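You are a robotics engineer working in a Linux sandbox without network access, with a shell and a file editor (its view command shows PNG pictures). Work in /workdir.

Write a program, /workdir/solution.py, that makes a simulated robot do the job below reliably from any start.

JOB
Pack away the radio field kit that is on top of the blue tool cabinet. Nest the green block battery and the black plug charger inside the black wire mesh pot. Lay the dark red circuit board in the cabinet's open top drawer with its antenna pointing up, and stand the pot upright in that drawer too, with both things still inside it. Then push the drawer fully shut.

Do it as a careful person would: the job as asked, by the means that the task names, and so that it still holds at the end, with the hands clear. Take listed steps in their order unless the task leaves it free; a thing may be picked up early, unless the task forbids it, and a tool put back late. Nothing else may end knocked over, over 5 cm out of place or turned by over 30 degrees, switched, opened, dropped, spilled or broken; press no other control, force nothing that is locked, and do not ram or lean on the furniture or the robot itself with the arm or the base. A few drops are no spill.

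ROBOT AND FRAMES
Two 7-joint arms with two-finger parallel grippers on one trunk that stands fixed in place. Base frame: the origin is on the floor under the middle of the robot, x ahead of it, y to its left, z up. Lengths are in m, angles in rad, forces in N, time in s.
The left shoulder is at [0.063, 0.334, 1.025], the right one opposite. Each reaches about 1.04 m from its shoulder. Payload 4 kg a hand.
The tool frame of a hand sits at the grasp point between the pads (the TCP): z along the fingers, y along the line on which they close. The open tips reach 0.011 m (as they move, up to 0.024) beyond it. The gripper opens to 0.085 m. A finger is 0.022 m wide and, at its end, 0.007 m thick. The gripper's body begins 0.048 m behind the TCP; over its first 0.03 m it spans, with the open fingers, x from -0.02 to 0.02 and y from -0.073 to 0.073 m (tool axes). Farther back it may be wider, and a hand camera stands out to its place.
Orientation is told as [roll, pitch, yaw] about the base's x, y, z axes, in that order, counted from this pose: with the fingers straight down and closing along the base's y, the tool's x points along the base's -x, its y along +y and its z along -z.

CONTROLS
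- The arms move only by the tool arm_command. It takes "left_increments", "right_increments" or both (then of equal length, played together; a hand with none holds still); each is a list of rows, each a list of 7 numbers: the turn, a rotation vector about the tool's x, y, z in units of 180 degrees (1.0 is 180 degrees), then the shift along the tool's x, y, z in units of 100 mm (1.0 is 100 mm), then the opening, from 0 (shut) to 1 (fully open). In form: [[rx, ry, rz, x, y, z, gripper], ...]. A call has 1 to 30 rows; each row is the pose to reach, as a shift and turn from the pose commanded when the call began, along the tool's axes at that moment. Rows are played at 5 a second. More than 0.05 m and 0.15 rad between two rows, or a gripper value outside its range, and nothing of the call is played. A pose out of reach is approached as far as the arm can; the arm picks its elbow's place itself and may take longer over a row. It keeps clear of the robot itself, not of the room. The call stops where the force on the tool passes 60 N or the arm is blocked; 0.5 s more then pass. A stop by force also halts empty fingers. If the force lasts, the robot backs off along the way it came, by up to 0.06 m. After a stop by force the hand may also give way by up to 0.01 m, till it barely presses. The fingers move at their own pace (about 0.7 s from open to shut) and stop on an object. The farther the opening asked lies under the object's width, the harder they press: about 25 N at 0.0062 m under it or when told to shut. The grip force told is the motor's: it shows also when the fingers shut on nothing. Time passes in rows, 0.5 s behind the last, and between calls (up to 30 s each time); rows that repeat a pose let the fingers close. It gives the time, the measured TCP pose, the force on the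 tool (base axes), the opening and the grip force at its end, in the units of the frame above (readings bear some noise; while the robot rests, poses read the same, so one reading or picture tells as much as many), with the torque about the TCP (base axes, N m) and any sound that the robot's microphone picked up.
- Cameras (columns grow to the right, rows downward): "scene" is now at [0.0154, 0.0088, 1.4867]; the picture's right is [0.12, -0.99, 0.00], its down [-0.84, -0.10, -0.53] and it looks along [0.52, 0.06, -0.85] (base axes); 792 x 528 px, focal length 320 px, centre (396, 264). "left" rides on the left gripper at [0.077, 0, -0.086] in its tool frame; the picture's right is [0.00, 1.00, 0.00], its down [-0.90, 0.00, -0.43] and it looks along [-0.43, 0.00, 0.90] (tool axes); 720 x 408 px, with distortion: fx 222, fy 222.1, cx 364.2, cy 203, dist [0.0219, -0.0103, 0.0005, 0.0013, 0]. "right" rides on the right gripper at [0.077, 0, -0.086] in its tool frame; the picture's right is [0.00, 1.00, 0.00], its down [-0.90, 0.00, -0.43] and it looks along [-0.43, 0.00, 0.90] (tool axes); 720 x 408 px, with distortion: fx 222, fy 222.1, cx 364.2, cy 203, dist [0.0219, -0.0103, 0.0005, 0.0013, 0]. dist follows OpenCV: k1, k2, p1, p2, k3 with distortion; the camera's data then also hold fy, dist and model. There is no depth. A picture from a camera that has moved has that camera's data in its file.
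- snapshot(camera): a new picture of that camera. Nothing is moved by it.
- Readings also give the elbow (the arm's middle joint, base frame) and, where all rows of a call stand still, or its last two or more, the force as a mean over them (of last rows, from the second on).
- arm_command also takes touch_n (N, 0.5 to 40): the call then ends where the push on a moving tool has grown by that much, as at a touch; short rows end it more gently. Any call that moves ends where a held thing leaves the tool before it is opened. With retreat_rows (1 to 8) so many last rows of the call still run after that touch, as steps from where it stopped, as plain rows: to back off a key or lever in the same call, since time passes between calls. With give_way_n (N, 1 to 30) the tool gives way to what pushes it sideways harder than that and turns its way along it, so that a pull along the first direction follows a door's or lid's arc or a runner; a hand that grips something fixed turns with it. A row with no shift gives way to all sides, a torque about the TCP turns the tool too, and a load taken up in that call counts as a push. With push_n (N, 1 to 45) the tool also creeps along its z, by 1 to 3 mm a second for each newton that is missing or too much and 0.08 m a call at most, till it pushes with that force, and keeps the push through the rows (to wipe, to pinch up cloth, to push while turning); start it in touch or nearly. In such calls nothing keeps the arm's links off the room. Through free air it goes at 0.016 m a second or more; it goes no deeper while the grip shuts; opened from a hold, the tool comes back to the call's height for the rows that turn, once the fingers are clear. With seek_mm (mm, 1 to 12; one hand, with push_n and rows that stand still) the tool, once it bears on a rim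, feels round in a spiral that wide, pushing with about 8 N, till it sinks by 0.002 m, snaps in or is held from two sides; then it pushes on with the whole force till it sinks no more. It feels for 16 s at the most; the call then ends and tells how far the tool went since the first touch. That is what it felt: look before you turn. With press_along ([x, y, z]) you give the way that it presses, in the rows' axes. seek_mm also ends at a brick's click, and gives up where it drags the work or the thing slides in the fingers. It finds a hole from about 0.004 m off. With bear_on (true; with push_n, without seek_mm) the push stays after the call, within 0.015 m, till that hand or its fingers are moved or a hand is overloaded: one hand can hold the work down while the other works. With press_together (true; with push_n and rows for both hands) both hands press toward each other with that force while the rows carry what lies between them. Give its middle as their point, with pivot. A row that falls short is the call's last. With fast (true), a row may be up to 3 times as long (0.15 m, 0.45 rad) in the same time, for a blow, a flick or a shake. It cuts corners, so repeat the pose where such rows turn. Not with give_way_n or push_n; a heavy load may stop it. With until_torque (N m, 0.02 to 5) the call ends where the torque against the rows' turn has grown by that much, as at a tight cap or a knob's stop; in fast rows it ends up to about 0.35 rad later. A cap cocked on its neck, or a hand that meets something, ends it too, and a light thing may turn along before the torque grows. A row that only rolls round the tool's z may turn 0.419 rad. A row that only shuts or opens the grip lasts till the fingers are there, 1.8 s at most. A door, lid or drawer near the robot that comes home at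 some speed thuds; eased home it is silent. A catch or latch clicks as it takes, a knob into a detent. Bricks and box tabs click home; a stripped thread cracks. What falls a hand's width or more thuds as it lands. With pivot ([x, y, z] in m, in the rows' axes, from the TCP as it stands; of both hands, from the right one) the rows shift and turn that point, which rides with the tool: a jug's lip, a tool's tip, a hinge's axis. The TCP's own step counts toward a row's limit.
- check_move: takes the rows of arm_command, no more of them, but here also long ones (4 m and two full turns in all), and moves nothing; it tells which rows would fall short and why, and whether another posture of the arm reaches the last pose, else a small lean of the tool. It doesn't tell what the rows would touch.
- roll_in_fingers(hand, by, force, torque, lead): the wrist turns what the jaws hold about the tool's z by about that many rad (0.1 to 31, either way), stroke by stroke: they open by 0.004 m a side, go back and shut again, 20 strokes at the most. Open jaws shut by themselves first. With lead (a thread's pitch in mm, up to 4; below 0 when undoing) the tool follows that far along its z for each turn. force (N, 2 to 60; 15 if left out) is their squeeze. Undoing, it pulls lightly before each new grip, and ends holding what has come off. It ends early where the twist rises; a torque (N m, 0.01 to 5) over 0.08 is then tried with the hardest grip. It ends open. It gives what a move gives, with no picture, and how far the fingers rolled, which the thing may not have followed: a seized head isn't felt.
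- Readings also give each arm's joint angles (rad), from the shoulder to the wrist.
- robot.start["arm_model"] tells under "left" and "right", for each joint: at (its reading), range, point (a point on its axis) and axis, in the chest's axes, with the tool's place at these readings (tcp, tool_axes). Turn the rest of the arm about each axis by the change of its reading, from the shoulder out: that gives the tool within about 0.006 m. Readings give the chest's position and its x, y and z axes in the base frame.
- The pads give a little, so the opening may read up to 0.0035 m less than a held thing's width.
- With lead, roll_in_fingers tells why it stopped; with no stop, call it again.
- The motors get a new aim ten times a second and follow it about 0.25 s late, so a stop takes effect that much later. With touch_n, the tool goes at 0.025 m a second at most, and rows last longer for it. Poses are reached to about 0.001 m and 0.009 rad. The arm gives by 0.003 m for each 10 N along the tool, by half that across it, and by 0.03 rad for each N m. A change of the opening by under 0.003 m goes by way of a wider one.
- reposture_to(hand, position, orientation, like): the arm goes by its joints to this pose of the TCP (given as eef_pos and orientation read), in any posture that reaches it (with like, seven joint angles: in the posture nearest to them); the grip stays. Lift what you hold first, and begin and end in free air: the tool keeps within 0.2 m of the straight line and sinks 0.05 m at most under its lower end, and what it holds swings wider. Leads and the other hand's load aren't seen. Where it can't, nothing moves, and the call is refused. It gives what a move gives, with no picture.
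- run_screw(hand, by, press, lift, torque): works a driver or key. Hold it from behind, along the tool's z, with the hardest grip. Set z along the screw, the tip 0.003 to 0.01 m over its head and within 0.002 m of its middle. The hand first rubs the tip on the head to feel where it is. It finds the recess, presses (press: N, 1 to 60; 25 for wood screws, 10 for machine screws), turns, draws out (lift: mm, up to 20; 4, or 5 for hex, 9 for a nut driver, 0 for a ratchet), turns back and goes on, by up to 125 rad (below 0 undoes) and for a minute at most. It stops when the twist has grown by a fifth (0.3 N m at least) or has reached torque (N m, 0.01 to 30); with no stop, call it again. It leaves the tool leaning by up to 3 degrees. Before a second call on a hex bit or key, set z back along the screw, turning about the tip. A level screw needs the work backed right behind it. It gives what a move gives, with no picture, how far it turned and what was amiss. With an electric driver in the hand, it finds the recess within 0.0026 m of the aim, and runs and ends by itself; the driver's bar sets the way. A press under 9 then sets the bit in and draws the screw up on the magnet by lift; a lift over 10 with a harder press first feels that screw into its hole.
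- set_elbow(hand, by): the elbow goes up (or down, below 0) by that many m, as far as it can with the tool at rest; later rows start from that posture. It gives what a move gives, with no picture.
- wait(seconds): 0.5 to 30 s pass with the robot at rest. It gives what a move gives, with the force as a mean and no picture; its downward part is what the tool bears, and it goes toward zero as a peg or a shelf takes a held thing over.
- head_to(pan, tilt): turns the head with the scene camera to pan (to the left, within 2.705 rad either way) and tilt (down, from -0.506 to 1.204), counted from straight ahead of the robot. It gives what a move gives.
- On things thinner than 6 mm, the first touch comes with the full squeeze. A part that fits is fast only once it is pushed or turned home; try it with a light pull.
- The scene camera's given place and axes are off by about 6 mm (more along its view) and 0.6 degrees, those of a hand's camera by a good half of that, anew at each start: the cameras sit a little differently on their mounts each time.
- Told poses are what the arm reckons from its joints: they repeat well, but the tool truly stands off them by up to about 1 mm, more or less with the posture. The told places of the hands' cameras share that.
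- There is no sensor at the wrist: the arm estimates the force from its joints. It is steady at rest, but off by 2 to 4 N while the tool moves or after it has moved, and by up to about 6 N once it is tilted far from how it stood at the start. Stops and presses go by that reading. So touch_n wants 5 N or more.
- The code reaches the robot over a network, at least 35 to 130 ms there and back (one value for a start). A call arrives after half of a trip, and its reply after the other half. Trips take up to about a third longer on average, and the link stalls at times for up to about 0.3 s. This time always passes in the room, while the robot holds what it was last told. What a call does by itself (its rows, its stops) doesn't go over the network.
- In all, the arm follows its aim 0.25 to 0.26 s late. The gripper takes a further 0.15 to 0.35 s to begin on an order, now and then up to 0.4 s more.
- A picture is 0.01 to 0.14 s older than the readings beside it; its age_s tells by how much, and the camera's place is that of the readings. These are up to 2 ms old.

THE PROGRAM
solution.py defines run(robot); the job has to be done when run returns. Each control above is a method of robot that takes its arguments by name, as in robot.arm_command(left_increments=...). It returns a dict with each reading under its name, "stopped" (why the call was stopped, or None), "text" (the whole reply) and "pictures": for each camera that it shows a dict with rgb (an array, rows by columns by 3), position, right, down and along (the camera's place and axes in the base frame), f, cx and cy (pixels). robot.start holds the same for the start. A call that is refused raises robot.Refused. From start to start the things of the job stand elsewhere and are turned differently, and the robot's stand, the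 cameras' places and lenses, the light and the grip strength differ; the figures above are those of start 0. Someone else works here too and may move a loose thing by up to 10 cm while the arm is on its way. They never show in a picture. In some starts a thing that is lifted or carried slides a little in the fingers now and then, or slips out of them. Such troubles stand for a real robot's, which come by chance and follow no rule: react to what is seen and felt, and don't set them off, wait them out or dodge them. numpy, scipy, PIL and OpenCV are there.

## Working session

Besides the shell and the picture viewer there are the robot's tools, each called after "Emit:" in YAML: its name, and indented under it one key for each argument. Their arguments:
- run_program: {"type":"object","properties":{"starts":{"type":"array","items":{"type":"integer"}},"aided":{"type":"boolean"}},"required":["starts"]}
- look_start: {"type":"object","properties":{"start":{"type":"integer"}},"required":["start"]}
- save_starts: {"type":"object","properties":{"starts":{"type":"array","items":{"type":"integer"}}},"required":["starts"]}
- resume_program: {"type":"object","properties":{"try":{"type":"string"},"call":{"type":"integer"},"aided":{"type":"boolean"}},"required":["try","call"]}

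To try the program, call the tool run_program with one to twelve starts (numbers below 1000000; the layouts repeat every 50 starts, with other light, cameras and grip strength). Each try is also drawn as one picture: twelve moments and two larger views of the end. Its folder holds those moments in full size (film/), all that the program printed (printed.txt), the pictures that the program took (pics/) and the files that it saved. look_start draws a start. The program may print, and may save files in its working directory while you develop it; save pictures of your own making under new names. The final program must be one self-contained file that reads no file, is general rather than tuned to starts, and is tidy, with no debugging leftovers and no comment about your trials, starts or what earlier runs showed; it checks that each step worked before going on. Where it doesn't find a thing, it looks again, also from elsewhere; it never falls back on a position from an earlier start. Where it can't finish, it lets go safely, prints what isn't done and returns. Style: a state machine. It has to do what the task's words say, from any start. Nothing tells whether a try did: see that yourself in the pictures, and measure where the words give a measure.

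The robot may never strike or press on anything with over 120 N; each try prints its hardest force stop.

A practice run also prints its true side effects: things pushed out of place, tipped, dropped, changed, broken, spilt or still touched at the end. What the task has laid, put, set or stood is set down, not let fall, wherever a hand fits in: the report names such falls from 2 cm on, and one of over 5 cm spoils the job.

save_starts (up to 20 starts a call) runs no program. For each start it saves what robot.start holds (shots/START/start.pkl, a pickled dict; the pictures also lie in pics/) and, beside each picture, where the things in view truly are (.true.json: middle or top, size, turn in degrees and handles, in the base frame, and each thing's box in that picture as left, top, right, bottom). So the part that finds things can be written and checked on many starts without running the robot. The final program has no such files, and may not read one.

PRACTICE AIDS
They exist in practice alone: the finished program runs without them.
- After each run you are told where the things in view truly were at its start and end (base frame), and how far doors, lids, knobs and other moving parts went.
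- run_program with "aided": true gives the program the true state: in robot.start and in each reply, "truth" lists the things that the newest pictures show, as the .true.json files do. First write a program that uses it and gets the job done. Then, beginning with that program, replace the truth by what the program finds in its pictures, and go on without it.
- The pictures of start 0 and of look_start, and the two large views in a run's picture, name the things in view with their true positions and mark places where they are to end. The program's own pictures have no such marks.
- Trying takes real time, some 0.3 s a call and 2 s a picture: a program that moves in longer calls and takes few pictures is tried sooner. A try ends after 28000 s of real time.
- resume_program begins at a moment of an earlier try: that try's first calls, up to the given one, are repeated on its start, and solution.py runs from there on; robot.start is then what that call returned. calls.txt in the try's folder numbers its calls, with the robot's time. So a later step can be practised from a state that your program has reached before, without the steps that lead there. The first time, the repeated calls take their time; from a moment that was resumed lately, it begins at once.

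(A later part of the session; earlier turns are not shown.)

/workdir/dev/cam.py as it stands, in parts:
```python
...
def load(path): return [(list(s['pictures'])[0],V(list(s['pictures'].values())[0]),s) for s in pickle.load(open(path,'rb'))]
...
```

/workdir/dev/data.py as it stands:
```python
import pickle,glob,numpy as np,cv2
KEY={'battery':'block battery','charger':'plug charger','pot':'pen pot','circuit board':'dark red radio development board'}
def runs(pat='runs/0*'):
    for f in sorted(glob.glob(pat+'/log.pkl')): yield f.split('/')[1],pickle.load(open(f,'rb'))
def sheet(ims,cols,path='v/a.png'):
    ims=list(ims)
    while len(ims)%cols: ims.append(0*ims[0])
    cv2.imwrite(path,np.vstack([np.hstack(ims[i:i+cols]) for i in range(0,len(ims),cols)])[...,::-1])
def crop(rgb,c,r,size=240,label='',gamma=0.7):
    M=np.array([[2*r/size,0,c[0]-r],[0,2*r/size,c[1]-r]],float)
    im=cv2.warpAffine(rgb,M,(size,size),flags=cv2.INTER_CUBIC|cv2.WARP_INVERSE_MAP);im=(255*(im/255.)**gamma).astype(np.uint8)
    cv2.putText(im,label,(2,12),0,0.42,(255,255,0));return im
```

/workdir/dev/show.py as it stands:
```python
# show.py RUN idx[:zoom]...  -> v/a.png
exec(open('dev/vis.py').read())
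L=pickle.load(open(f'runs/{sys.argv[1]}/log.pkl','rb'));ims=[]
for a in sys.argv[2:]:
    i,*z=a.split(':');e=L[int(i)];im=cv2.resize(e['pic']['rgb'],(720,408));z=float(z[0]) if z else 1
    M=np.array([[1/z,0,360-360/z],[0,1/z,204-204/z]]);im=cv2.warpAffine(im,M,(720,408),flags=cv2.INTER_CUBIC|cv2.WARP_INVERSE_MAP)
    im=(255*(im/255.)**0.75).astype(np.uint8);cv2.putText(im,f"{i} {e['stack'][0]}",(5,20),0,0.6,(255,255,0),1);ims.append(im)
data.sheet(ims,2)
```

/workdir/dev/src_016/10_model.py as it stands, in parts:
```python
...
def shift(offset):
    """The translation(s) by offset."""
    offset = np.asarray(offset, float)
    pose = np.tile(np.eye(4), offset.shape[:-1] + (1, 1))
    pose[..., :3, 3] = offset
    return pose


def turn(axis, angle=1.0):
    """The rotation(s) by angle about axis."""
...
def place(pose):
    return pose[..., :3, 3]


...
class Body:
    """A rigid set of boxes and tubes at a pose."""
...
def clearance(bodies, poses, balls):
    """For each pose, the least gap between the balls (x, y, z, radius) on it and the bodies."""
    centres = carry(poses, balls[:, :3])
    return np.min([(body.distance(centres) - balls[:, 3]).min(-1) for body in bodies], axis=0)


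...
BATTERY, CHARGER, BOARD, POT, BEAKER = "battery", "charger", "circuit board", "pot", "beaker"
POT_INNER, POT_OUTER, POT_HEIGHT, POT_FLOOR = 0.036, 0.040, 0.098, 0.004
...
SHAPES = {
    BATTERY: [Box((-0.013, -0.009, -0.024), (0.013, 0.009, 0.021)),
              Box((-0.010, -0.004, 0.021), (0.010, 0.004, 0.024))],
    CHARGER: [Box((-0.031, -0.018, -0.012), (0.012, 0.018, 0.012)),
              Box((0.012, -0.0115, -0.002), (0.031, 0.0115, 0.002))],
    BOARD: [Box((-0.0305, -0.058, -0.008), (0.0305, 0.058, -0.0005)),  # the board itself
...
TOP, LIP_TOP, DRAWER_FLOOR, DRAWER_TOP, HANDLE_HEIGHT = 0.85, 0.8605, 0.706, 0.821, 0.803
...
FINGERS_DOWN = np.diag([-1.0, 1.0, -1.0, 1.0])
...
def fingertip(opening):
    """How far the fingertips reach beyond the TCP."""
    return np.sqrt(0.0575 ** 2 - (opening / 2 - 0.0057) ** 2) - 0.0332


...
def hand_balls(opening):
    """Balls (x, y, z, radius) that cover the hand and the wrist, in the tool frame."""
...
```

Emit:
run_program:
  starts: [1001,1002,1003,1004,1005,1006,1007,1008,1010,1011,1013,1014]
  aided: true

```text
start 1001: the program ran to its end; ended at 383 s after 173 calls; force stops 0; side effects: none; picture: runs/017_start1001/film.png
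truly, at the start (base frame, m): block battery middle [0.913, 0.032, 0.874], turned -87.0 degrees; pen pot middle [0.705, -0.098, 0.899], turned -114.0 degrees; plug charger middle [0.681, 0.173, 0.862], turned 116.0 degrees; dark red radio development board middle [0.725, -0.306, 0.858], turned 14.0 degrees; top tool cabinet drawer inside top [0.666, -0.09, 0.706], turned -90.0 degrees; top tool cabinet drawer middle [0.569, -0.09, 0.741], slid to 0.2 (shut 0.0, open 0.375)
truly, at the end (base frame, m): block battery middle [0.772, -0.079, 0.724], turned 172.0 degrees; pen pot middle [0.789, -0.088, 0.755], turned -113.0 degrees; plug charger middle [0.795, -0.094, 0.725], turned -113.0 degrees; dark red radio development board middle [0.757, -0.301, 0.714], turned -1.0 degrees; top tool cabinet drawer middle [0.769, -0.09, 0.741], slid to -0.0 (shut 0.0, open 0.375); TARE key middle [0.611, 0.347, 0.822], slid to -0.0 (shut 0.0, open 0.002)
truly, parts that move: top tool cabinet drawer slides from 0 (shut) to 375 (open) mm: 200 at the start, -0 to 200 on the way, -0 at the end; TARE key slides from 0 (shut) to 2 (open) mm: -0 at the start, -0 to -0 on the way, -0 at the end; hot plate switch turns from -12 (shut) to 12 (open) degrees: -12 at the start, -12 to -12 on the way, -12 at the end; hot plate heat knob turns from -120 (shut) to 120 (open) degrees: -0 at the start, -0 to -0 on the way, -0 at the end; hot plate cooling rotor turns from 0 (shut) to 360 (open) degrees: 0 at the start, 0 to 0 on the way, 0 at the end
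The battery is on a handier spot.
  STOP 58 stopped in row 1 (right hand): the held thing left the tool; the commanded pose is now the
NEST: the right arm did not get through: stopped in row 1 (right hand): the held thing left the tool; the commanded pose is now the measured one
   locate 16 battery n6 s0.00 enan
The charger is in the pot.
The circuit board is in the drawer.
The pot is in the drawer.
The drawer is shut, and the job is done.
steps 46 pics 29 ['drawer -0.0009999999999999922']

start 1002: the program ran to its end; ended at 384 s after 192 calls; force stops 0; side effects: none; picture: runs/017_start1002/film.png
truly, at the start (base frame, m): block battery middle [0.61, 0.1, 0.874], turned -174.0 degrees; pen pot middle [0.593, -0.04, 0.899], turned -139.0 degrees; plug charger middle [0.602, 0.19, 0.862], turned -129.0 degrees; dark red radio development board middle [0.562, -0.257, 0.858], turned 9.0 degrees; top tool cabinet drawer inside top [0.516, -0.04, 0.706], turned -90.0 degrees; top tool cabinet drawer middle [0.419, -0.04, 0.741], slid to 0.2 (shut 0.0, open 0.375); stub antenna middle [0.605, -0.291, 0.896], turned 9.0 degrees; radio module middle [0.592, -0.284, 0.867], turned 9.0 degrees; TARE key middle [0.461, 0.397, 0.822], slid to -0.0 (shut 0.0, open 0.002); purple pasted board middle [0.515, 0.59, 0.801], turned -78.0 degrees; parts scale middle [0.515, 0.435, 0.811], turned -90.0 degrees; solder reel middle [0.595, 0.605, 0.813], turned -70.0 degrees
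truly, at the end (base frame, m): top tool cabinet drawer middle [0.619, -0.04, 0.741], slid to -0.0 (shut 0.0, open 0.375); TARE key middle [0.461, 0.397, 0.822], slid to -0.0 (shut 0.0, open 0.002); parts scale middle [0.515, 0.435, 0.811], turned -90.0 degrees; purple pasted board middle [0.515, 0.59, 0.801], turned -78.0 degrees
truly, parts that move: top tool cabinet drawer slides from 0 (shut) to 375 (open) mm: 200 at the start, -0 to 200 on the way, -0 at the end; TARE key slides from 0 (shut) to 2 (open) mm: -0 at the start, -0 to -0 on the way, -0 at the end; hot plate switch turns from -12 (shut) to 12 (open) degrees: -12 at the start, -12 to -12 on the way, -12 at the end; hot plate heat knob turns from -120 (shut) to 120 (open) degrees: -0 at the start, -0 to -0 on the way, -0 at the end; hot plate cooling rotor turns from 0 (shut) to 360 (open) degrees: 0 at the start, 0 to 0 on the way, 0 at the end
The battery is in the pot.
  STOP 68 stopped in row 8 (left hand): the held thing left the tool; the commanded pose is now the 
CARRY: the left arm did not get through: stopped in row 8 (left hand): the held thing left the tool; the commanded pose is now the measured one
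The charger is in the pot.
The circuit board is in the drawer.
The pot is in the drawer.
The drawer is shut, and the job is done.
steps 45 pics 28 ['drawer -0.0009999999999999922']

start 1003: the program ran to its end; ended at 284 s after 136 calls; force stops 0; side effects: none; picture: runs/017_start1003/film.png
truly, at the start (base frame, m): block battery middle [0.751, -0.043, 0.874], turned 8.0 degrees; pen pot middle [0.913, 0.105, 0.899], turned -177.0 degrees; plug charger middle [0.682, 0.209, 0.862], turned 140.0 degrees; dark red radio development board middle [0.744, -0.197, 0.858], turned 159.0 degrees; top tool cabinet drawer inside top [0.666, 0.01, 0.706], turned -90.0 degrees; top tool cabinet drawer middle [0.569, 0.01, 0.741], slid to 0.2 (shut 0.0, open 0.375); stub antenna middle [0.722, -0.146, 0.896], turned 159.0 degrees; radio module middle [0.731, -0.158, 0.867], turned 159.0 degrees
truly, at the end (base frame, m): top tool cabinet drawer middle [0.769, 0.01, 0.741], slid to -0.0 (shut 0.0, open 0.375); TARE key middle [0.611, 0.447, 0.822], slid to -0.0 (shut 0.0, open 0.002)
truly, parts that move: top tool cabinet drawer slides from 0 (shut) to 375 (open) mm: 200 at the start, -0 to 200 on the way, -0 at the end; TARE key slides from 0 (shut) to 2 (open) mm: -0 at the start, -0 to -0 on the way, -0 at the end; hot plate switch turns from -12 (shut) to 12 (open) degrees: -12 at the start, -12 to -12 on the way, -12 at the end; hot plate heat knob turns from -120 (shut) to 120 (open) degrees: -0 at the start, -0 to -0 on the way, -0 at the end; second tool cabinet drawer slides from 0 (shut) to 375 (open) mm: 0 at the start, 0 to 0 on the way, 0 at the end; development board RESET button slides from 0 (shut) to 1 (open) mm: -0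 at the start, -0 to -0 on the way, -0 at the end
The battery is in the pot.
The charger is in the pot.
The circuit board is in the drawer.
The pot is in the drawer.
The drawer is shut, and the job is done.
steps 37 pics 20 ['drawer 8.673617379884035e-18']

start 1004: the program ran to its end; ended at 428 s after 211 calls; force stops 0; side effects: none; picture: runs/017_start1004/film.png
truly, at the start (base frame, m): block battery middle [0.849, 0.025, 0.874], turned 143.0 degrees; pen pot middle [0.77, -0.06, 0.899], turned -90.0 degrees; plug charger middle [0.74, 0.196, 0.862], turned -137.0 degrees; dark red radio development board middle [0.749, -0.215, 0.859], turned 112.0 degrees; top tool cabinet drawer inside top [0.716, -0.04, 0.706], turned -90.0 degrees; top tool cabinet drawer middle [0.619, -0.04, 0.741], slid to 0.2 (shut 0.0, open 0.375)
truly, at the end (base frame, m): block battery middle [0.852, 0.033, 0.719], turned 45.0 degrees; pen pot middle [0.842, 0.028, 0.755], turned -61.0 degrees; plug charger middle [0.827, 0.017, 0.755], turned -135.0 degrees; dark red radio development board middle [0.809, -0.18, 0.714], turned 157.0 degrees; top tool cabinet drawer middle [0.819, -0.04, 0.741], slid to 0.0 (shut 0.0, open 0.375)
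truly, parts that move: top tool cabinet drawer slides from 0 (shut) to 375 (open) mm: 200 at the start, -0 to 200 on the way, 0 at the end; TARE key slides from 0 (shut) to 2 (open) mm: -0 at the start, -0 to -0 on the way, -0 at the end; hot plate switch turns from -12 (shut) to 12 (open) degrees: -12 at the start, -12 to -12 on the way, -12 at the end; hot plate heat knob turns from -120 (shut) to 120 (open) degrees: -0 at the start, -0 to -0 on the way, -0 at the end; hot plate cooling rotor turns from 0 (shut) to 360 (open) degrees: 0 at the start, 0 to 0 on the way, 0 at the end
The battery is in the pot.
The charger is in the pot.
The circuit board is in the drawer.
GRASP: the fingers did not get the pot
GRASP: the fingers did not get the pot
The pot is in the drawer.
The drawer is shut, and the job is done.
steps 51 pics 36 ['drawer 0.0005000000000000091']

start 1005: the program ran to its end; ended at 294 s after 133 calls; force stops 0; side effects: none; picture: runs/017_start1005/film.png
truly, at the start (base frame, m): block battery middle [0.641, -0.037, 0.874], turned 91.0 degrees; pen pot middle [0.696, 0.047, 0.899], turned -170.0 degrees; plug charger middle [0.537, 0.025, 0.862], turned 126.0 degrees; dark red radio development board middle [0.578, -0.279, 0.858], turned -16.0 degrees; top tool cabinet drawer inside top [0.516, -0.04, 0.706], turned -90.0 degrees; top tool cabinet drawer middle [0.419, -0.04, 0.741], slid to 0.2 (shut 0.0, open 0.375); stub antenna middle [0.604, -0.327, 0.896], turned -16.0 degrees; radio module middle [0.594, -0.315, 0.867], turned -16.0 degrees; empty beaker middle [0.7, 0.16, 0.897], turned -90.0 degrees
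truly, at the end (base frame, m): top tool cabinet drawer middle [0.619, -0.04, 0.741], slid to -0.0 (shut 0.0, open 0.375); TARE key middle [0.461, 0.397, 0.822], slid to -0.0 (shut 0.0, open 0.002); parts scale middle [0.515, 0.435, 0.811], turned -90.0 degrees; purple pasted board middle [0.515, 0.59, 0.801], turned -78.0 degrees
truly, parts that move: top tool cabinet drawer slides from 0 (shut) to 375 (open) mm: 200 at the start, -0 to 200 on the way, -0 at the end; TARE key slides from 0 (shut) to 2 (open) mm: -0 at the start, -0 to -0 on the way, -0 at the end; hot plate switch turns from -12 (shut) to 12 (open) degrees: -12 at the start, -12 to -12 on the way, -12 at the end; hot plate heat knob turns from -120 (shut) to 120 (open) degrees: -0 at the start, -0 to -0 on the way, -0 at the end; BTN1 button slides from 0 (shut) to 1 (open) mm: -0 at the start, -0 to -0 on the way, -0 at the end; development board RESET button slides from 0 (shut) to 1 (open) mm: -0 at the start, -0 to -0 on the way, -0 at the end; hot plate cooling rotor turns from 0 (shut) to 360 (open) degrees: 0 at the start, 0 to 0 on the way, 0 at the end
The battery is in the pot.
   fit 10 pot 0.40 b1.2
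The charger is in the pot.
The circuit board is in the drawer.
The pot is in the drawer.
The drawer is shut, and the job is done.
steps 41 pics 23 ['drawer -0.0009999999999999922']

start 1006: the program ran to its end; ended at 286 s after 135 calls; force stops 0; side effects: none; picture: runs/017_start1006/film.png
truly, at the start (base frame, m): block battery middle [0.783, 0.085, 0.874], turned 116.0 degrees; pen pot middle [0.65, -0.015, 0.899], turned -104.0 degrees; plug charger middle [0.672, 0.204, 0.862], turned 58.0 degrees; dark red radio development board middle [0.665, -0.299, 0.858], turned 89.0 degrees; top tool cabinet drawer inside top [0.616, -0.04, 0.706], turned -90.0 degrees; top tool cabinet drawer middle [0.519, -0.04, 0.741], slid to 0.2 (shut 0.0, open 0.375)
truly, at the end (base frame, m): block battery middle [0.727, -0.002, 0.719], turned -20.0 degrees; pen pot middle [0.74, -0.006, 0.755], turned -89.0 degrees; plug charger middle [0.744, -0.007, 0.741], turned 160.0 degrees; dark red radio development board middle [0.709, -0.216, 0.714], turned 179.0 degrees; top tool cabinet drawer middle [0.719, -0.04, 0.741], slid to -0.0 (shut 0.0, open 0.375); TARE key middle [0.561, 0.397, 0.822], slid to -0.0 (shut 0.0, open 0.002)
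truly, parts that move: top tool cabinet drawer slides from 0 (shut) to 375 (open) mm: 200 at the start, -0 to 200 on the way, -0 at the end; TARE key slides from 0 (shut) to 2 (open) mm: -0 at the start, -0 to -0 on the way, -0 at the end; hot plate switch turns from -12 (shut) to 12 (open) degrees: -12 at the start, -12 to -12 on the way, -12 at the end; hot plate heat knob turns from -120 (shut) to 120 (open) degrees: -0 at the start, -0 to -0 on the way, -0 at the end; hot plate cooling rotor turns from 0 (shut) to 360 (open) degrees: 0 at the start, 0 to 0 on the way, 0 at the end
The battery is in the pot.
The charger is in the pot.
The circuit board is in the drawer.
The pot is in the drawer.
The drawer is shut, and the job is done.
steps 37 pics 20 ['drawer -0.001999999999999993']

start 1007: the program ran to its end; ended at 283 s after 130 calls; force stops 0; side effects: none; picture: runs/017_start1007/film.png
truly, at the start (base frame, m): block battery middle [0.6, -0.039, 0.874], turned -169.0 degrees; pen pot middle [0.56, -0.223, 0.899], turned -13.0 degrees; plug charger middle [0.678, 0.011, 0.862], turned -147.0 degrees; dark red radio development board middle [0.582, -0.357, 0.859], turned 146.0 degrees; top tool cabinet drawer inside top [0.516, -0.09, 0.706], turned -90.0 degrees; top tool cabinet drawer middle [0.419, -0.09, 0.741], slid to 0.2 (shut 0.0, open 0.375); empty beaker middle [0.7, 0.11, 0.897], turned -90.0 degrees
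truly, at the end (base frame, m): top tool cabinet drawer middle [0.619, -0.09, 0.741], slid to -0.0 (shut 0.0, open 0.375); TARE key middle [0.461, 0.347, 0.822], slid to -0.0 (shut 0.0, open 0.002); parts scale middle [0.515, 0.385, 0.811], turned -90.0 degrees; purple pasted board middle [0.515, 0.54, 0.801], turned -78.0 degrees
truly, parts that move: top tool cabinet drawer slides from 0 (shut) to 375 (open) mm: 200 at the start, -0 to 200 on the way, -0 at the end; TARE key slides from 0 (shut) to 2 (open) mm: -0 at the start, -0 to -0 on the way, -0 at the end; hot plate switch turns from -12 (shut) to 12 (open) degrees: -12 at the start, -12 to -12 on the way, -12 at the end; hot plate heat knob turns from -120 (shut) to 120 (open) degrees: -0 at the start, -0 to -0 on the way, -0 at the end
The battery is in the pot.
   locate 12 pot n1 s0.20 e4.1
The charger is in the pot.
The circuit board is in the drawer.
The pot is in the drawer.
The drawer is shut, and the job is done.
steps 37 pics 20 ['drawer -0.0009999999999999922']

start 1008: the program ran to its end; ended at 915 s after 426 calls; force stops 0; side effects: pen pot was dropped, not set down; pen pot was let fall 104 cm into its place; picture: runs/017_start1008/film.png
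truly, at the start (base frame, m): block battery middle [0.831, 0.011, 0.874], turned 23.0 degrees; pen pot middle [0.648, -0.072, 0.899], turned 5.0 degrees; plug charger middle [0.659, 0.254, 0.862], turned 171.0 degrees; dark red radio development board middle [0.678, -0.276, 0.858], turned 66.0 degrees; top tool cabinet drawer inside top [0.616, -0.04, 0.706], turned -90.0 degrees; top tool cabinet drawer middle [0.519, -0.04, 0.741], slid to 0.2 (shut 0.0, open 0.375); stub antenna middle [0.73, -0.258, 0.896], turned 66.0 degrees; radio module middle [0.717, -0.266, 0.867], turned 66.0 degrees; TARE key middle [0.561, 0.397, 0.822], slid to -0.0 (shut 0.0, open 0.002); empty beaker middle [0.8, 0.16, 0.897], turned -90.0 degrees
truly, at the end (base frame, m): pen pot middle [0.341, -0.476, 0.049], turned -128.0 degrees; plug charger middle [0.352, -0.467, 0.035], turned 60.0 degrees; dark red radio development board middle [0.678, -0.276, 0.858], turned 66.0 degrees; top tool cabinet drawer inside top [0.616, -0.04, 0.706], turned -90.0 degrees; top tool cabinet drawer middle [0.519, -0.04, 0.741], slid to 0.2 (shut 0.0, open 0.375); TARE key middle [0.561, 0.397, 0.822], slid to -0.0 (shut 0.0, open 0.002)
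truly, parts that move: top tool cabinet drawer slides from 0 (shut) to 375 (open) mm: 200 at the start, 200 to 200 on the way, 200 at the end; TARE key slides from 0 (shut) to 2 (open) mm: -0 at the start, -0 to -0 on the way, -0 at the end; hot plate switch turns from -12 (shut) to 12 (open) degrees: -12 at the start, -12 to -12 on the way, -12 at the end; hot plate heat knob turns from -120 (shut) to 120 (open) degrees: -0 at the start, -0 to -0 on the way, -0 at the end; hot plate cooling rotor turns from 0 (shut) to 360 (open) degrees: 0 at the start, 0 to 0 on the way, 0 at the end
The battery is in the pot.
   locate 12 pot n1 s-0.06 e116.7
   locate 13 pot n1 s0.00 enan
   locate 14 pot n1 s0.03 e356.7
CHECK: the pot is not where it should be
   locate 20 pot n6 s0.00 enan
TAKE_STOCK: the pot is not to be seen
   locate 26 pot n6 s0.00 enan
TAKE_STOCK: the pot is not to be seen
   locate 32 pot n6 s0.00 enan
TAKE_STOCK: the pot is not to be seen
   locate 38 pot n6 s0.00 enan
TAKE_STOCK: the pot is not to be seen
   locate 44 pot n6 s0.00 enan
TAKE_STOCK: the pot is not to be seen
   locate 50 pot n6 s0.00 enan
TAKE_STOCK: the pot is not to be seen
   locate 56 pot n6 s0.00 enan
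TAKE_STOCK: the pot is not to be seen
   locate 62 pot n6 s0.00 enan
TAKE_STOCK: the pot is not to be seen
   locate 68 pot n6 s0.00 enan
TAKE_STOCK: the pot is not to be seen
   locate 74 pot n6 s0.00 enan
TAKE_STOCK: the pot is not to be seen
   locate 80 pot n6 s0.00 enan
TAKE_STOCK: the pot is not to be seen
   locate 86 pot n6 s0.00 enan
TAKE_STOCK: the pot is not to be seen
Not done: the circuit board is not in the drawer; the pot is not in the drawer; the drawer is not shut.
steps 57 pics 87 ['drawer 0.20050000000000018']

start 1010: the program ran to its end; ended at 274 s after 130 calls; force stops 0; side effects: none; picture: runs/017_start1010/film.png
truly, at the start (base frame, m): block battery middle [0.871, 0.236, 0.874], turned -135.0 degrees; pen pot middle [0.787, 0.005, 0.899], turned 164.0 degrees; plug charger middle [0.78, 0.165, 0.862], turned 136.0 degrees; dark red radio development board middle [0.772, -0.252, 0.858], turned 148.0 degrees; top tool cabinet drawer inside top [0.716, -0.04, 0.706], turned -90.0 degrees; top tool cabinet drawer middle [0.619, -0.04, 0.741], slid to 0.2 (shut 0.0, open 0.375); stub antenna middle [0.762, -0.198, 0.896], turned 148.0 degrees; radio module middle [0.768, -0.212, 0.867], turned 148.0 degrees
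truly, at the end (base frame, m): block battery middle [0.853, 0.011, 0.735], turned -102.0 degrees; pen pot middle [0.841, 0.027, 0.755], turned 148.0 degrees; plug charger middle [0.835, 0.04, 0.741], turned 173.0 degrees; dark red radio development board middle [0.808, -0.179, 0.714], turned 178.0 degrees; top tool cabinet drawer middle [0.819, -0.04, 0.741], slid to -0.0 (shut 0.0, open 0.375)
truly, parts that move: top tool cabinet drawer slides from 0 (shut) to 375 (open) mm: 200 at the start, -0 to 200 on the way, -0 at the end; TARE key slides from 0 (shut) to 2 (open) mm: -0 at the start, -0 to -0 on the way, -0 at the end; hot plate switch turns from -12 (shut) to 12 (open) degrees: -12 at the start, -12 to -12 on the way, -12 at the end; hot plate heat knob turns from -120 (shut) to 120 (open) degrees: -0 at the start, -0 to -0 on the way, -0 at the end; hot plate cooling rotor turns from 0 (shut) to 360 (open) degrees: 0 at the start, 0 to 0 on the way, 0 at the end
The battery is in the pot.
The charger is in the pot.
The circuit board is in the drawer.
The pot is in the drawer.
The drawer is shut, and the job is done.
steps 37 pics 20 ['drawer 8.673617379884035e-18']

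start 1011: the program ran to its end; ended at 296 s after 138 calls; force stops 0; side effects: none; picture: runs/017_start1011/film.png
truly, at the start (base frame, m): block battery middle [0.713, 0.251, 0.874], turned -71.0 degrees; pen pot middle [0.604, -0.142, 0.899], turned 164.0 degrees; plug charger middle [0.643, 0.164, 0.862], turned 71.0 degrees; dark red radio development board middle [0.641, -0.287, 0.858], turned -163.0 degrees; top tool cabinet drawer inside top [0.566, -0.04, 0.706], turned -90.0 degrees; top tool cabinet drawer middle [0.469, -0.04, 0.741], slid to 0.2 (shut 0.0, open 0.375); stub antenna middle [0.593, -0.26, 0.896], turned -163.0 degrees; radio module middle [0.608, -0.265, 0.867], turned -163.0 degrees; TARE key middle [0.511, 0.397, 0.822], slid to -0.0 (shut 0.0, open 0.002); purple pasted board middle [0.565, 0.59, 0.801], turned -78.0 degrees
truly, at the end (base frame, m): block battery middle [0.678, -0.002, 0.719], turned -20.0 degrees; pen pot middle [0.691, -0.007, 0.755], turned -165.0 degrees; plug charger middle [0.695, -0.009, 0.74], turned 160.0 degrees; dark red radio development board middle [0.659, -0.215, 0.714], turned -162.0 degrees; top tool cabinet drawer middle [0.669, -0.04, 0.741], slid to 0.0 (shut 0.0, open 0.375); TARE key middle [0.511, 0.397, 0.822], slid to -0.0 (shut 0.0, open 0.002); parts scale middle [0.565, 0.435, 0.811], turned -90.0 degrees
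truly, parts that move: top tool cabinet drawer slides from 0 (shut) to 375 (open) mm: 200 at the start, -0 to 200 on the way, 0 at the end; TARE key slides from 0 (shut) to 2 (open) mm: -0 at the start, -0 to -0 on the way, -0 at the end; hot plate switch turns from -12 (shut) to 12 (open) degrees: -12 at the start, -12 to -12 on the way, -12 at the end; hot plate heat knob turns from -120 (shut) to 120 (open) degrees: -0 at the start, -0 to -0 on the way, -0 at the end; hot plate cooling rotor turns from 0 (shut) to 360 (open) degrees: 0 at the start, 0 to 0 on the way, 0 at the end
The battery is in the pot.
   fit 10 charger 0.15 b1.0
The charger has been moved.
The charger is in the pot.
The circuit board is in the drawer.
The pot is in the drawer.
The drawer is shut, and the job is done.
steps 41 pics 23 ['drawer -0.0024999999999999935']

start 1013: the program ran to its end; ended at 411 s after 184 calls; force stops 0; side effects: none; picture: runs/017_start1013/film.png
truly, at the start (base frame, m): block battery middle [0.672, -0.077, 0.874], turned 23.0 degrees; pen pot middle [0.747, 0.111, 0.899], turned -82.0 degrees; plug charger middle [0.856, 0.119, 0.862], turned 96.0 degrees; dark red radio development board middle [0.706, -0.237, 0.858], turned -26.0 degrees; top tool cabinet drawer inside top [0.666, 0.01, 0.706], turned -90.0 degrees; top tool cabinet drawer middle [0.569, 0.01, 0.741], slid to 0.2 (shut 0.0, open 0.375); stub antenna middle [0.723, -0.289, 0.896], turned -26.0 degrees; radio module middle [0.715, -0.276, 0.867], turned -26.0 degrees; TARE key middle [0.611, 0.447, 0.822], slid to -0.0 (shut 0.0, open 0.002)
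truly, at the end (base frame, m): top tool cabinet drawer middle [0.769, 0.01, 0.741], slid to -0.0 (shut 0.0, open 0.375); TARE key middle [0.611, 0.447, 0.822], slid to -0.0 (shut 0.0, open 0.002)
truly, parts that move: top tool cabinet drawer slides from 0 (shut) to 375 (open) mm: 200 at the start, -0 to 200 on the way, -0 at the end; TARE key slides from 0 (shut) to 2 (open) mm: -0 at the start, -0 to -0 on the way, -0 at the end; hot plate switch turns from -12 (shut) to 12 (open) degrees: -12 at the start, -12 to -12 on the way, -12 at the end; development board RESET button slides from 0 (shut) to 1 (open) mm: -0 at the start, -0 to -0 on the way, -0 at the end; hot plate heat knob turns from -120 (shut) to 120 (open) degrees: -0 at the start, -0 to -0 on the way, -0 at the end; hot plate cooling rotor turns from 0 (shut) to 360 (open) degrees: 0 at the start, 0 to 0 on the way, 0 at the end; second tool cabinet drawer slides from 0 (shut) to 375 (open) mm: 0 at the start, 0 to 0 on the way, 0 at the end
   fit 6 circuit board 0.33 b3.7
The battery is in the pot.
The charger is on a handier spot.
The charger is in the pot.
The circuit board is in the drawer.
The pot is in the drawer.
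The drawer is shut, and the job is done.
steps 48 pics 26 ['drawer -0.0009999999999999922']

start 1014: the program ran to its end; ended at 268 s after 124 calls; force stops 0; side effects: none; picture: runs/017_start1014/film.png
truly, at the start (base frame, m): block battery middle [0.803, 0.056, 0.874], turned -141.0 degrees; pen pot middle [0.551, 0.109, 0.899], turned -40.0 degrees; plug charger middle [0.703, 0.037, 0.862], turned -132.0 degrees; dark red radio development board middle [0.573, -0.283, 0.858], turned -35.0 degrees; top tool cabinet drawer inside top [0.516, -0.04, 0.706], turned -90.0 degrees; top tool cabinet drawer middle [0.419, -0.04, 0.741], slid to 0.2 (shut 0.0, open 0.375); stub antenna middle [0.581, -0.337, 0.896], turned -35.0 degrees; radio module middle [0.576, -0.323, 0.867], turned -35.0 degrees
truly, at the end (base frame, m): top tool cabinet drawer middle [0.619, -0.04, 0.741], slid to -0.0 (shut 0.0, open 0.375); TARE key middle [0.461, 0.397, 0.822], slid to -0.0 (shut 0.0, open 0.002); parts scale middle [0.515, 0.435, 0.811], turned -90.0 degrees; purple pasted board middle [0.515, 0.59, 0.801], turned -78.0 degrees
truly, parts that move: top tool cabinet drawer slides from 0 (shut) to 375 (open) mm: 200 at the start, -0 to 200 on the way, -0 at the end; TARE key slides from 0 (shut) to 2 (open) mm: -0 at the start, -0 to -0 on the way, -0 at the end; hot plate switch turns from -12 (shut) to 12 (open) degrees: -12 at the start, -12 to -12 on the way, -12 at the end; hot plate heat knob turns from -120 (shut) to 120 (open) degrees: -0 at the start, -0 to -0 on the way, -0 at the end
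The battery is in the pot.
The charger is in the pot.
The circuit board is in the drawer.
The pot is in the drawer.
The drawer is shut, and the job is done.
steps 37 pics 20 ['drawer -0.0004999999999999918']
```

```bash
cd /workdir && cat runs/017_start1008/trace.txt | head -40; cat dev/calls.py; python3 dev/show.py 017_start1008 10 11 12 13
```

```text
begin calls 0-4 t17 cpu0 
survey calls 4-24 t50 cpu1 
drawer 0.20050000000000018
measure calls 24-24 t50 cpu0 
locate 4 circuit board n4 s0.25 e1.2
locate 4 pot n4 s0.37 e1.9
locate 4 battery n4 s0.25 e0.2
locate 4 charger n4 s0.32 e1.9
take_stock calls 24-24 t50 cpu7 
choose calls 24-24 t50 cpu2 battery right nestings c0>5 w0.0853
locate 5 battery n1 s0.28 e2.4
fit 5 pot 0.00 b0.0
fit 5 battery 0.75 b2.4
inspect calls 24-29 t71 cpu2 battery right nestings c0>5 w0.0853
fit 6 pot 0.00 b0.0
fit 6 battery 0.75 b2.4
reach calls 29-32 t75 cpu0 battery right nestings c0>5 w0.0422
grasp calls 32-35 t81 cpu0 battery right nestings c0>5 w0.0177
carry calls 35-39 t93 cpu0 battery right nestings c0>5 w0.0177
fit 7 pot 0.79 b2.1
aim calls 39-40 t93 cpu0 battery right nestings c0>5 w0.0177
nest calls 40-45 t106 cpu0 battery right nestings c0>5 w0.0224
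locate 8 pot n1 s0.30 e1.2
check calls 45-48 t109 cpu1 battery right nestings c0>5 w0.0853
choose calls 48-48 t109 cpu1 charger right nestings c8>5 w0.0853
locate 9 charger n1 s0.38 e2.5
fit 9 charger 0.90 b2.9
inspect calls 48-51 t115 cpu5 charger right nestings c3>6 w0.0853
fit 10 charger 0.98 b2.9
reach calls 51-54 t122 cpu0 charger right nestings c3>6 w0.0605
grasp calls 54-57 t129 cpu0 charger right nestings c3>6 w0.0371
carry calls 57-61 t140 cpu0 charger right nestings c3>6 w0.0371
fit 11 pot 0.63 b1.2
aim calls 61-62 t140 cpu0 charger right nestings c3>6 w0.0371
nest calls 62-67 t152 cpu0 charger right nestings c3>6 w0.0405
locate 12 pot n1 s-0.06 e116.7
locate 13 pot n1 s0.00 enan
locate 14 pot n1 s0.03 e356.7
check calls 67-83 t186 cpu2 charger right nestings c3>6 w0.0411
recover calls 83-83 t186 cpu0 charger right nestings c3>6 w0.0411
import pickle,sys,numpy as np
C=pickle.load(open(f'runs/{sys.argv[1]}/calls.pkl','rb'));side=sys.argv[2]
for i in range(int(sys.argv[3]),int(sys.argv[4])):
    c,a,r,st=C[i]
    if c!='snapshot': print(i,st,c[:3],a.get('touch_n',''),r['clock'],r['stopped'] and r['stopped'][:60],r[side+'_eef_pos'],r[side+'_orientation'],r[side+'_grip_width'],r[side+'_ft_force'],[l for l in r['text'].split('\n') if 'sound' in l.lower() or 'heard' in l.lower()])
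```

View /workdir/v/a.png

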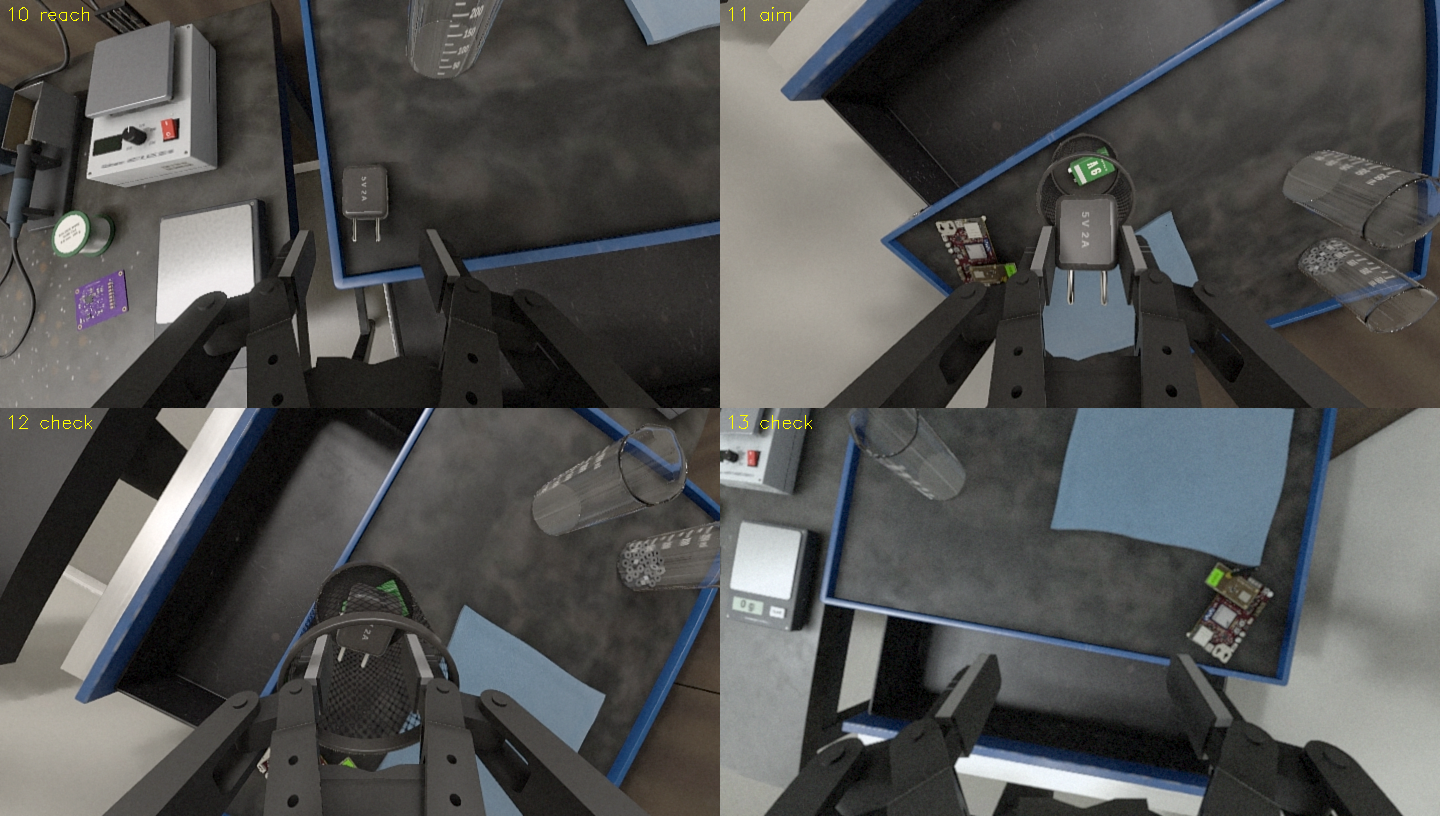

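```bash
cd /workdir && python3 dev/calls.py 017_start1008 right 60 72; python3 - <<'EOF'
import pickle,glob,numpy as np
# all charger nestings: depth reached, width after opening, force
for f in sorted(glob.glob('/workdir/runs/01[567]*/calls.pkl')):
    C=pickle.load(open(f,'rb'));o=[]
    idx=[i for i,c in enumerate(C) if c[3]=='nest' and 'touch_n' in c[1]]
    for i in idx:
        r=C[i][2]
        if i+3>=len(C) or C[i+3][3]!='nest': continue
        side='left' if abs(r['left_eef_pos'][2]-0.93)<abs(r['right_eef_pos'][2]-0.93) else 'right'
        if r[side+'_grip_width']<0.02: continue
        o.append('%s z%.4f w%.4f>%.4f>%.4f>%.4f gf%.0f,%.0f fz %.1f %.1f %.1f %s'%(side[0],r[side+'_eef_pos'][2],r[side+'_grip_width'],C[i+1][2][side+'_grip_width'],C[i+2][2][side+'_grip_width'],C[i+3][2][side+'_grip_width'],C[i+2][2][side+'_gripper_force'],C[i+3][2][side+'_gripper_force'],r[side+'_ft_force'][2],C[i+2][2][side+'_ft_force'][2],C[i+3][2][side+'_ft_force'][2],'T' if r['stopped'] else ''))
    print(f.split('/')[-2][4:],*o)
EOF
```

```text
60 carry arm  140.2 None [0.6467, -0.0748, 1.025] [-0.007, -0.004, -0.522] 0.0371 [-0.2, 0.0, 1.5] []
62 nest arm  141.3 None [0.6479, -0.0749, 1.0267] [0.004, 0.002, -0.522] 0.0371 [0.4, -0.7, 0.9] []
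63 nest arm 7.0 145.6 None [0.6466, -0.0753, 0.934] [0.002, 0.002, -0.524] 0.0371 [-0.1, 0.7, 0.9] []
64 nest arm  147.2 None [0.6467, -0.0751, 0.9347] [0.003, 0.0, -0.524] 0.0405 [0.1, 0.7, 1.2] []
65 nest arm  148.5 None [0.6467, -0.0751, 0.9347] [0.003, 0.0, -0.524] 0.0405 [0.1, 0.8, 1.4] []
66 nest arm  152.3 None [0.6474, -0.0753, 1.0251] [0.003, 0.0, -0.522] 0.0405 [0.6, 0.0, -0.7] []
67 check arm  153.3 None [0.6473, -0.0754, 1.025] [0.003, 0.0, -0.522] 0.0405 [0.5, -0.1, -0.8] []
68 check arm  156.0 None [0.6552, -0.1068, 1.0088] [0.087, 0.429, -1.013] 0.0408 [0.3, -1.0, -1.0] []
70 check arm  157.6 None [0.6555, -0.1067, 1.0085] [0.091, 0.434, -1.01] 0.0408 [0.0, -1.4, -0.5] []
71 check arm  161.0 None [0.5381, -0.1811, 1.0576] [-0.138, 0.251, -1.789] 0.0408 [-0.8, -0.2, -0.1] []
start50 r z0.9382 w0.0365>0.0403>0.0403>0.0410 gf0,0 fz 0.8 1.2 0.8 
start75 r z0.9347 w0.0264>0.0312>0.0312>0.0312 gf0,0 fz 0.1 0.5 -1.0  r z0.9435 w0.0372>0.0420>0.0420>0.0429 gf0,0 fz 0.7 1.8 -0.1 
start109 l z0.9452 w0.0360>0.0407>0.0407>0.0410 gf0,0 fz 0.6 1.0 -0.3 
start136 r z0.9402 w0.0360>0.0403>0.0403>0.0412 gf0,0 fz 1.1 1.5 1.4 
start162 l z0.9396 w0.0360>0.0408>0.0408>0.0408 gf0,0 fz -0.3 -1.2 -1.7 
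start28 r z0.9391 w0.0358>0.0406>0.0406>0.0406 gf0,0 fz -1.4 -1.9 -2.3 
start322 l z0.9548 w0.0372>0.0424>0.0424>0.0424 gf0,0 fz -0.3 -0.8 -1.8 
start530 r z0.9350 w0.0265>0.0316>0.0316>0.0316 gf0,0 fz -0.7 -0.1 -1.3  l z0.9401 w0.0359>0.0400>0.0400>0.0408 gf0,0 fz -1.0 0.1 0.7 
start567 r z0.9407 w0.0360>0.0399>0.0399>0.0409 gf0,0 fz -0.8 -0.3 -0.2 
start73 l z0.9537 w0.0360>0.0413>0.0413>0.0413 gf0,0 fz 0.1 0.1 -0.2 
start1001 r z0.9409 w0.0376>0.0422>0.0422>0.0432 gf0,0 fz -0.5 0.1 0.7 
start1002 l z0.9356 w0.0360>0.0413>0.0413>0.0413 gf0,0 fz -0.7 -0.5 -0.4 
start1003 l z0.9576 w0.0363>0.0420>0.0420>0.0420 gf0,0 fz 1.1 1.6 0.9 
start1004 l z0.9424 w0.0360>0.0403>0.0403>0.0408 gf0,0 fz -0.3 4.4 -0.4 
start1005 r z0.9380 w0.0361>0.0403>0.0403>0.0407 gf0,0 fz -1.0 0.0 -1.1 
start1006 r z0.9354 w0.0264>0.0313>0.0313>0.0313 gf0,0 fz 1.3 1.6 0.9  r z0.9373 w0.0360>0.0409>0.0409>0.0409 gf0,0 fz 0.3 1.0 0.1 
start1007 l z0.9384 w0.0360>0.0401>0.0401>0.0408 gf0,0 fz 0.9 1.8 0.5 
start1008 r z0.9340 w0.0371>0.0405>0.0405>0.0405 gf0,0 fz 0.9 1.4 -0.7 
start1010 l z0.9430 w0.0264>0.0312>0.0312>0.0312 gf0,0 fz 0.3 0.1 -0.7  l z0.9444 w0.0359>0.0401>0.0401>0.0409 gf0,0 fz 0.5 0.4 -1.6 
start1011 r z0.9321 w0.0268>0.0312>0.0312>0.0312 gf0,0 fz 1.0 0.8 -1.1  r z0.9376 w0.0360>0.0408>0.0408>0.0408 gf0,0 fz -0.8 -0.3 0.3 
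start1013 l z0.9391 w0.0359>0.0410>0.0410>0.0410 gf0,0 fz 1.3 -0.6 -0.4 
start1014 l z0.9346 w0.0360>0.0405>0.0405>0.0407 gf0,0 fz 0.2 0.3 -0.7 
```

```bash
cd /workdir && cat > dev/wedge.py <<'EOF'
exec(open('dev/vis.py').read())
import glob
rows=[]
for f in sorted(glob.glob('runs/0*/calls.pkl')):
    if f[5:8]<'015': continue
    C=pickle.load(open(f,'rb'))
    for i in [i for i,c in enumerate(C) if c[3]=='nest' and 'touch_n' in c[1]]:
        r=C[i][2]
        if i+3>=len(C) or C[i+3][3]!='nest': continue
        side='left' if abs(r['left_eef_pos'][2]-0.93)<abs(r['right_eef_pos'][2]-0.93) else 'right'
        w0=r[side+'_grip_width']
        if w0<0.03: continue
        r=C[i+2][2];a,b,c=r[side+'_orientation'];P=shift(r[side+'_eef_pos'])@turn(Z,c)@turn(Y,b)@turn(X,a)@FINGERS_DOWN
        w=r[side+'_grip_width'];B=hand_balls(w)[:31]
        f_=lambda xy:-clearance([Body(SHAPES[POT],shift([*xy,TOP+POT_HEIGHT/2]))],P[None],B)[0]
        m=minimize(f_,place(P)[:2],method='Nelder-Mead',options=dict(xatol=1e-5,fatol=1e-5,initial_simplex=place(P)[:2]+np.array([[0,0],[.003,0],[0,.003]])))
        rows.append((-m.fun*1000,f.split('/')[1][9:],'blocked %.1f after %.1f'%((w0+0.005-w)*1000,(C[i+3][2][side+'_grip_width']-w)*1000),'depth %.1f'%(1000*(0.948-(P@shift(fingertip(w)*Z))[2,3])),'tilt about y %.0f x %.0f'%(np.degrees(np.arcsin(P[2,0])),np.degrees(np.arcsin(P[2,1])))))
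for r in sorted(rows): print('%.1f'%r[0],*r[1:])
EOF
python3 dev/wedge.py
```

```text
1.6 1001 blocked 0.4 after 1.0 depth 29.0 tilt about y 6 x 8
1.7 322 blocked -0.2 after 0.0 depth 12.6 tilt about y -20 x 21
1.7 567 blocked 1.1 after 1.0 depth 27.5 tilt about y 25 x 2
1.8 1005 blocked 0.8 after 0.4 depth 30.6 tilt about y 20 x -0
1.8 1008 blocked 1.6 after 0.0 depth 35.7 tilt about y 0 x 0
1.9 73 blocked -0.3 after 0.0 depth 13.3 tilt about y -19 x 22
2.0 1014 blocked 0.5 after 0.2 depth 35.5 tilt about y 0 x -0
2.3 1006 blocked 0.1 after 0.0 depth 32.6 tilt about y 9 x -2
2.3 1002 blocked -0.3 after 0.0 depth 34.3 tilt about y 5 x 0
2.3 75 blocked 0.2 after 0.9 depth 25.6 tilt about y -11 x 9
2.3 1003 blocked -0.7 after 0.0 depth 5.7 tilt about y 38 x -21
2.3 1011 blocked 0.2 after 0.0 depth 32.7 tilt about y -3 x 4
2.3 1013 blocked -0.1 after 0.0 depth 31.5 tilt about y 15 x 1
2.4 1004 blocked 0.7 after 0.5 depth 24.3 tilt about y 30 x -1
2.4 136 blocked 0.7 after 0.9 depth 28.4 tilt about y 20 x -2
2.4 109 blocked 0.3 after 0.3 depth 21.9 tilt about y -15 x 12
2.6 162 blocked 0.2 after 0.0 depth 30.1 tilt about y 15 x 2
2.7 530 blocked 0.9 after 0.8 depth 29.2 tilt about y 14 x -4
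2.8 28 blocked 0.2 after 0.0 depth 30.3 tilt about y 15 x 2
3.2 50 blocked 1.2 after 0.7 depth 32.0 tilt about y -4 x 3
3.2 1010 blocked 0.8 after 0.8 depth 23.9 tilt about y 25 x 4
3.3 1007 blocked 0.9 after 0.7 depth 30.5 tilt about y 15 x 1
```

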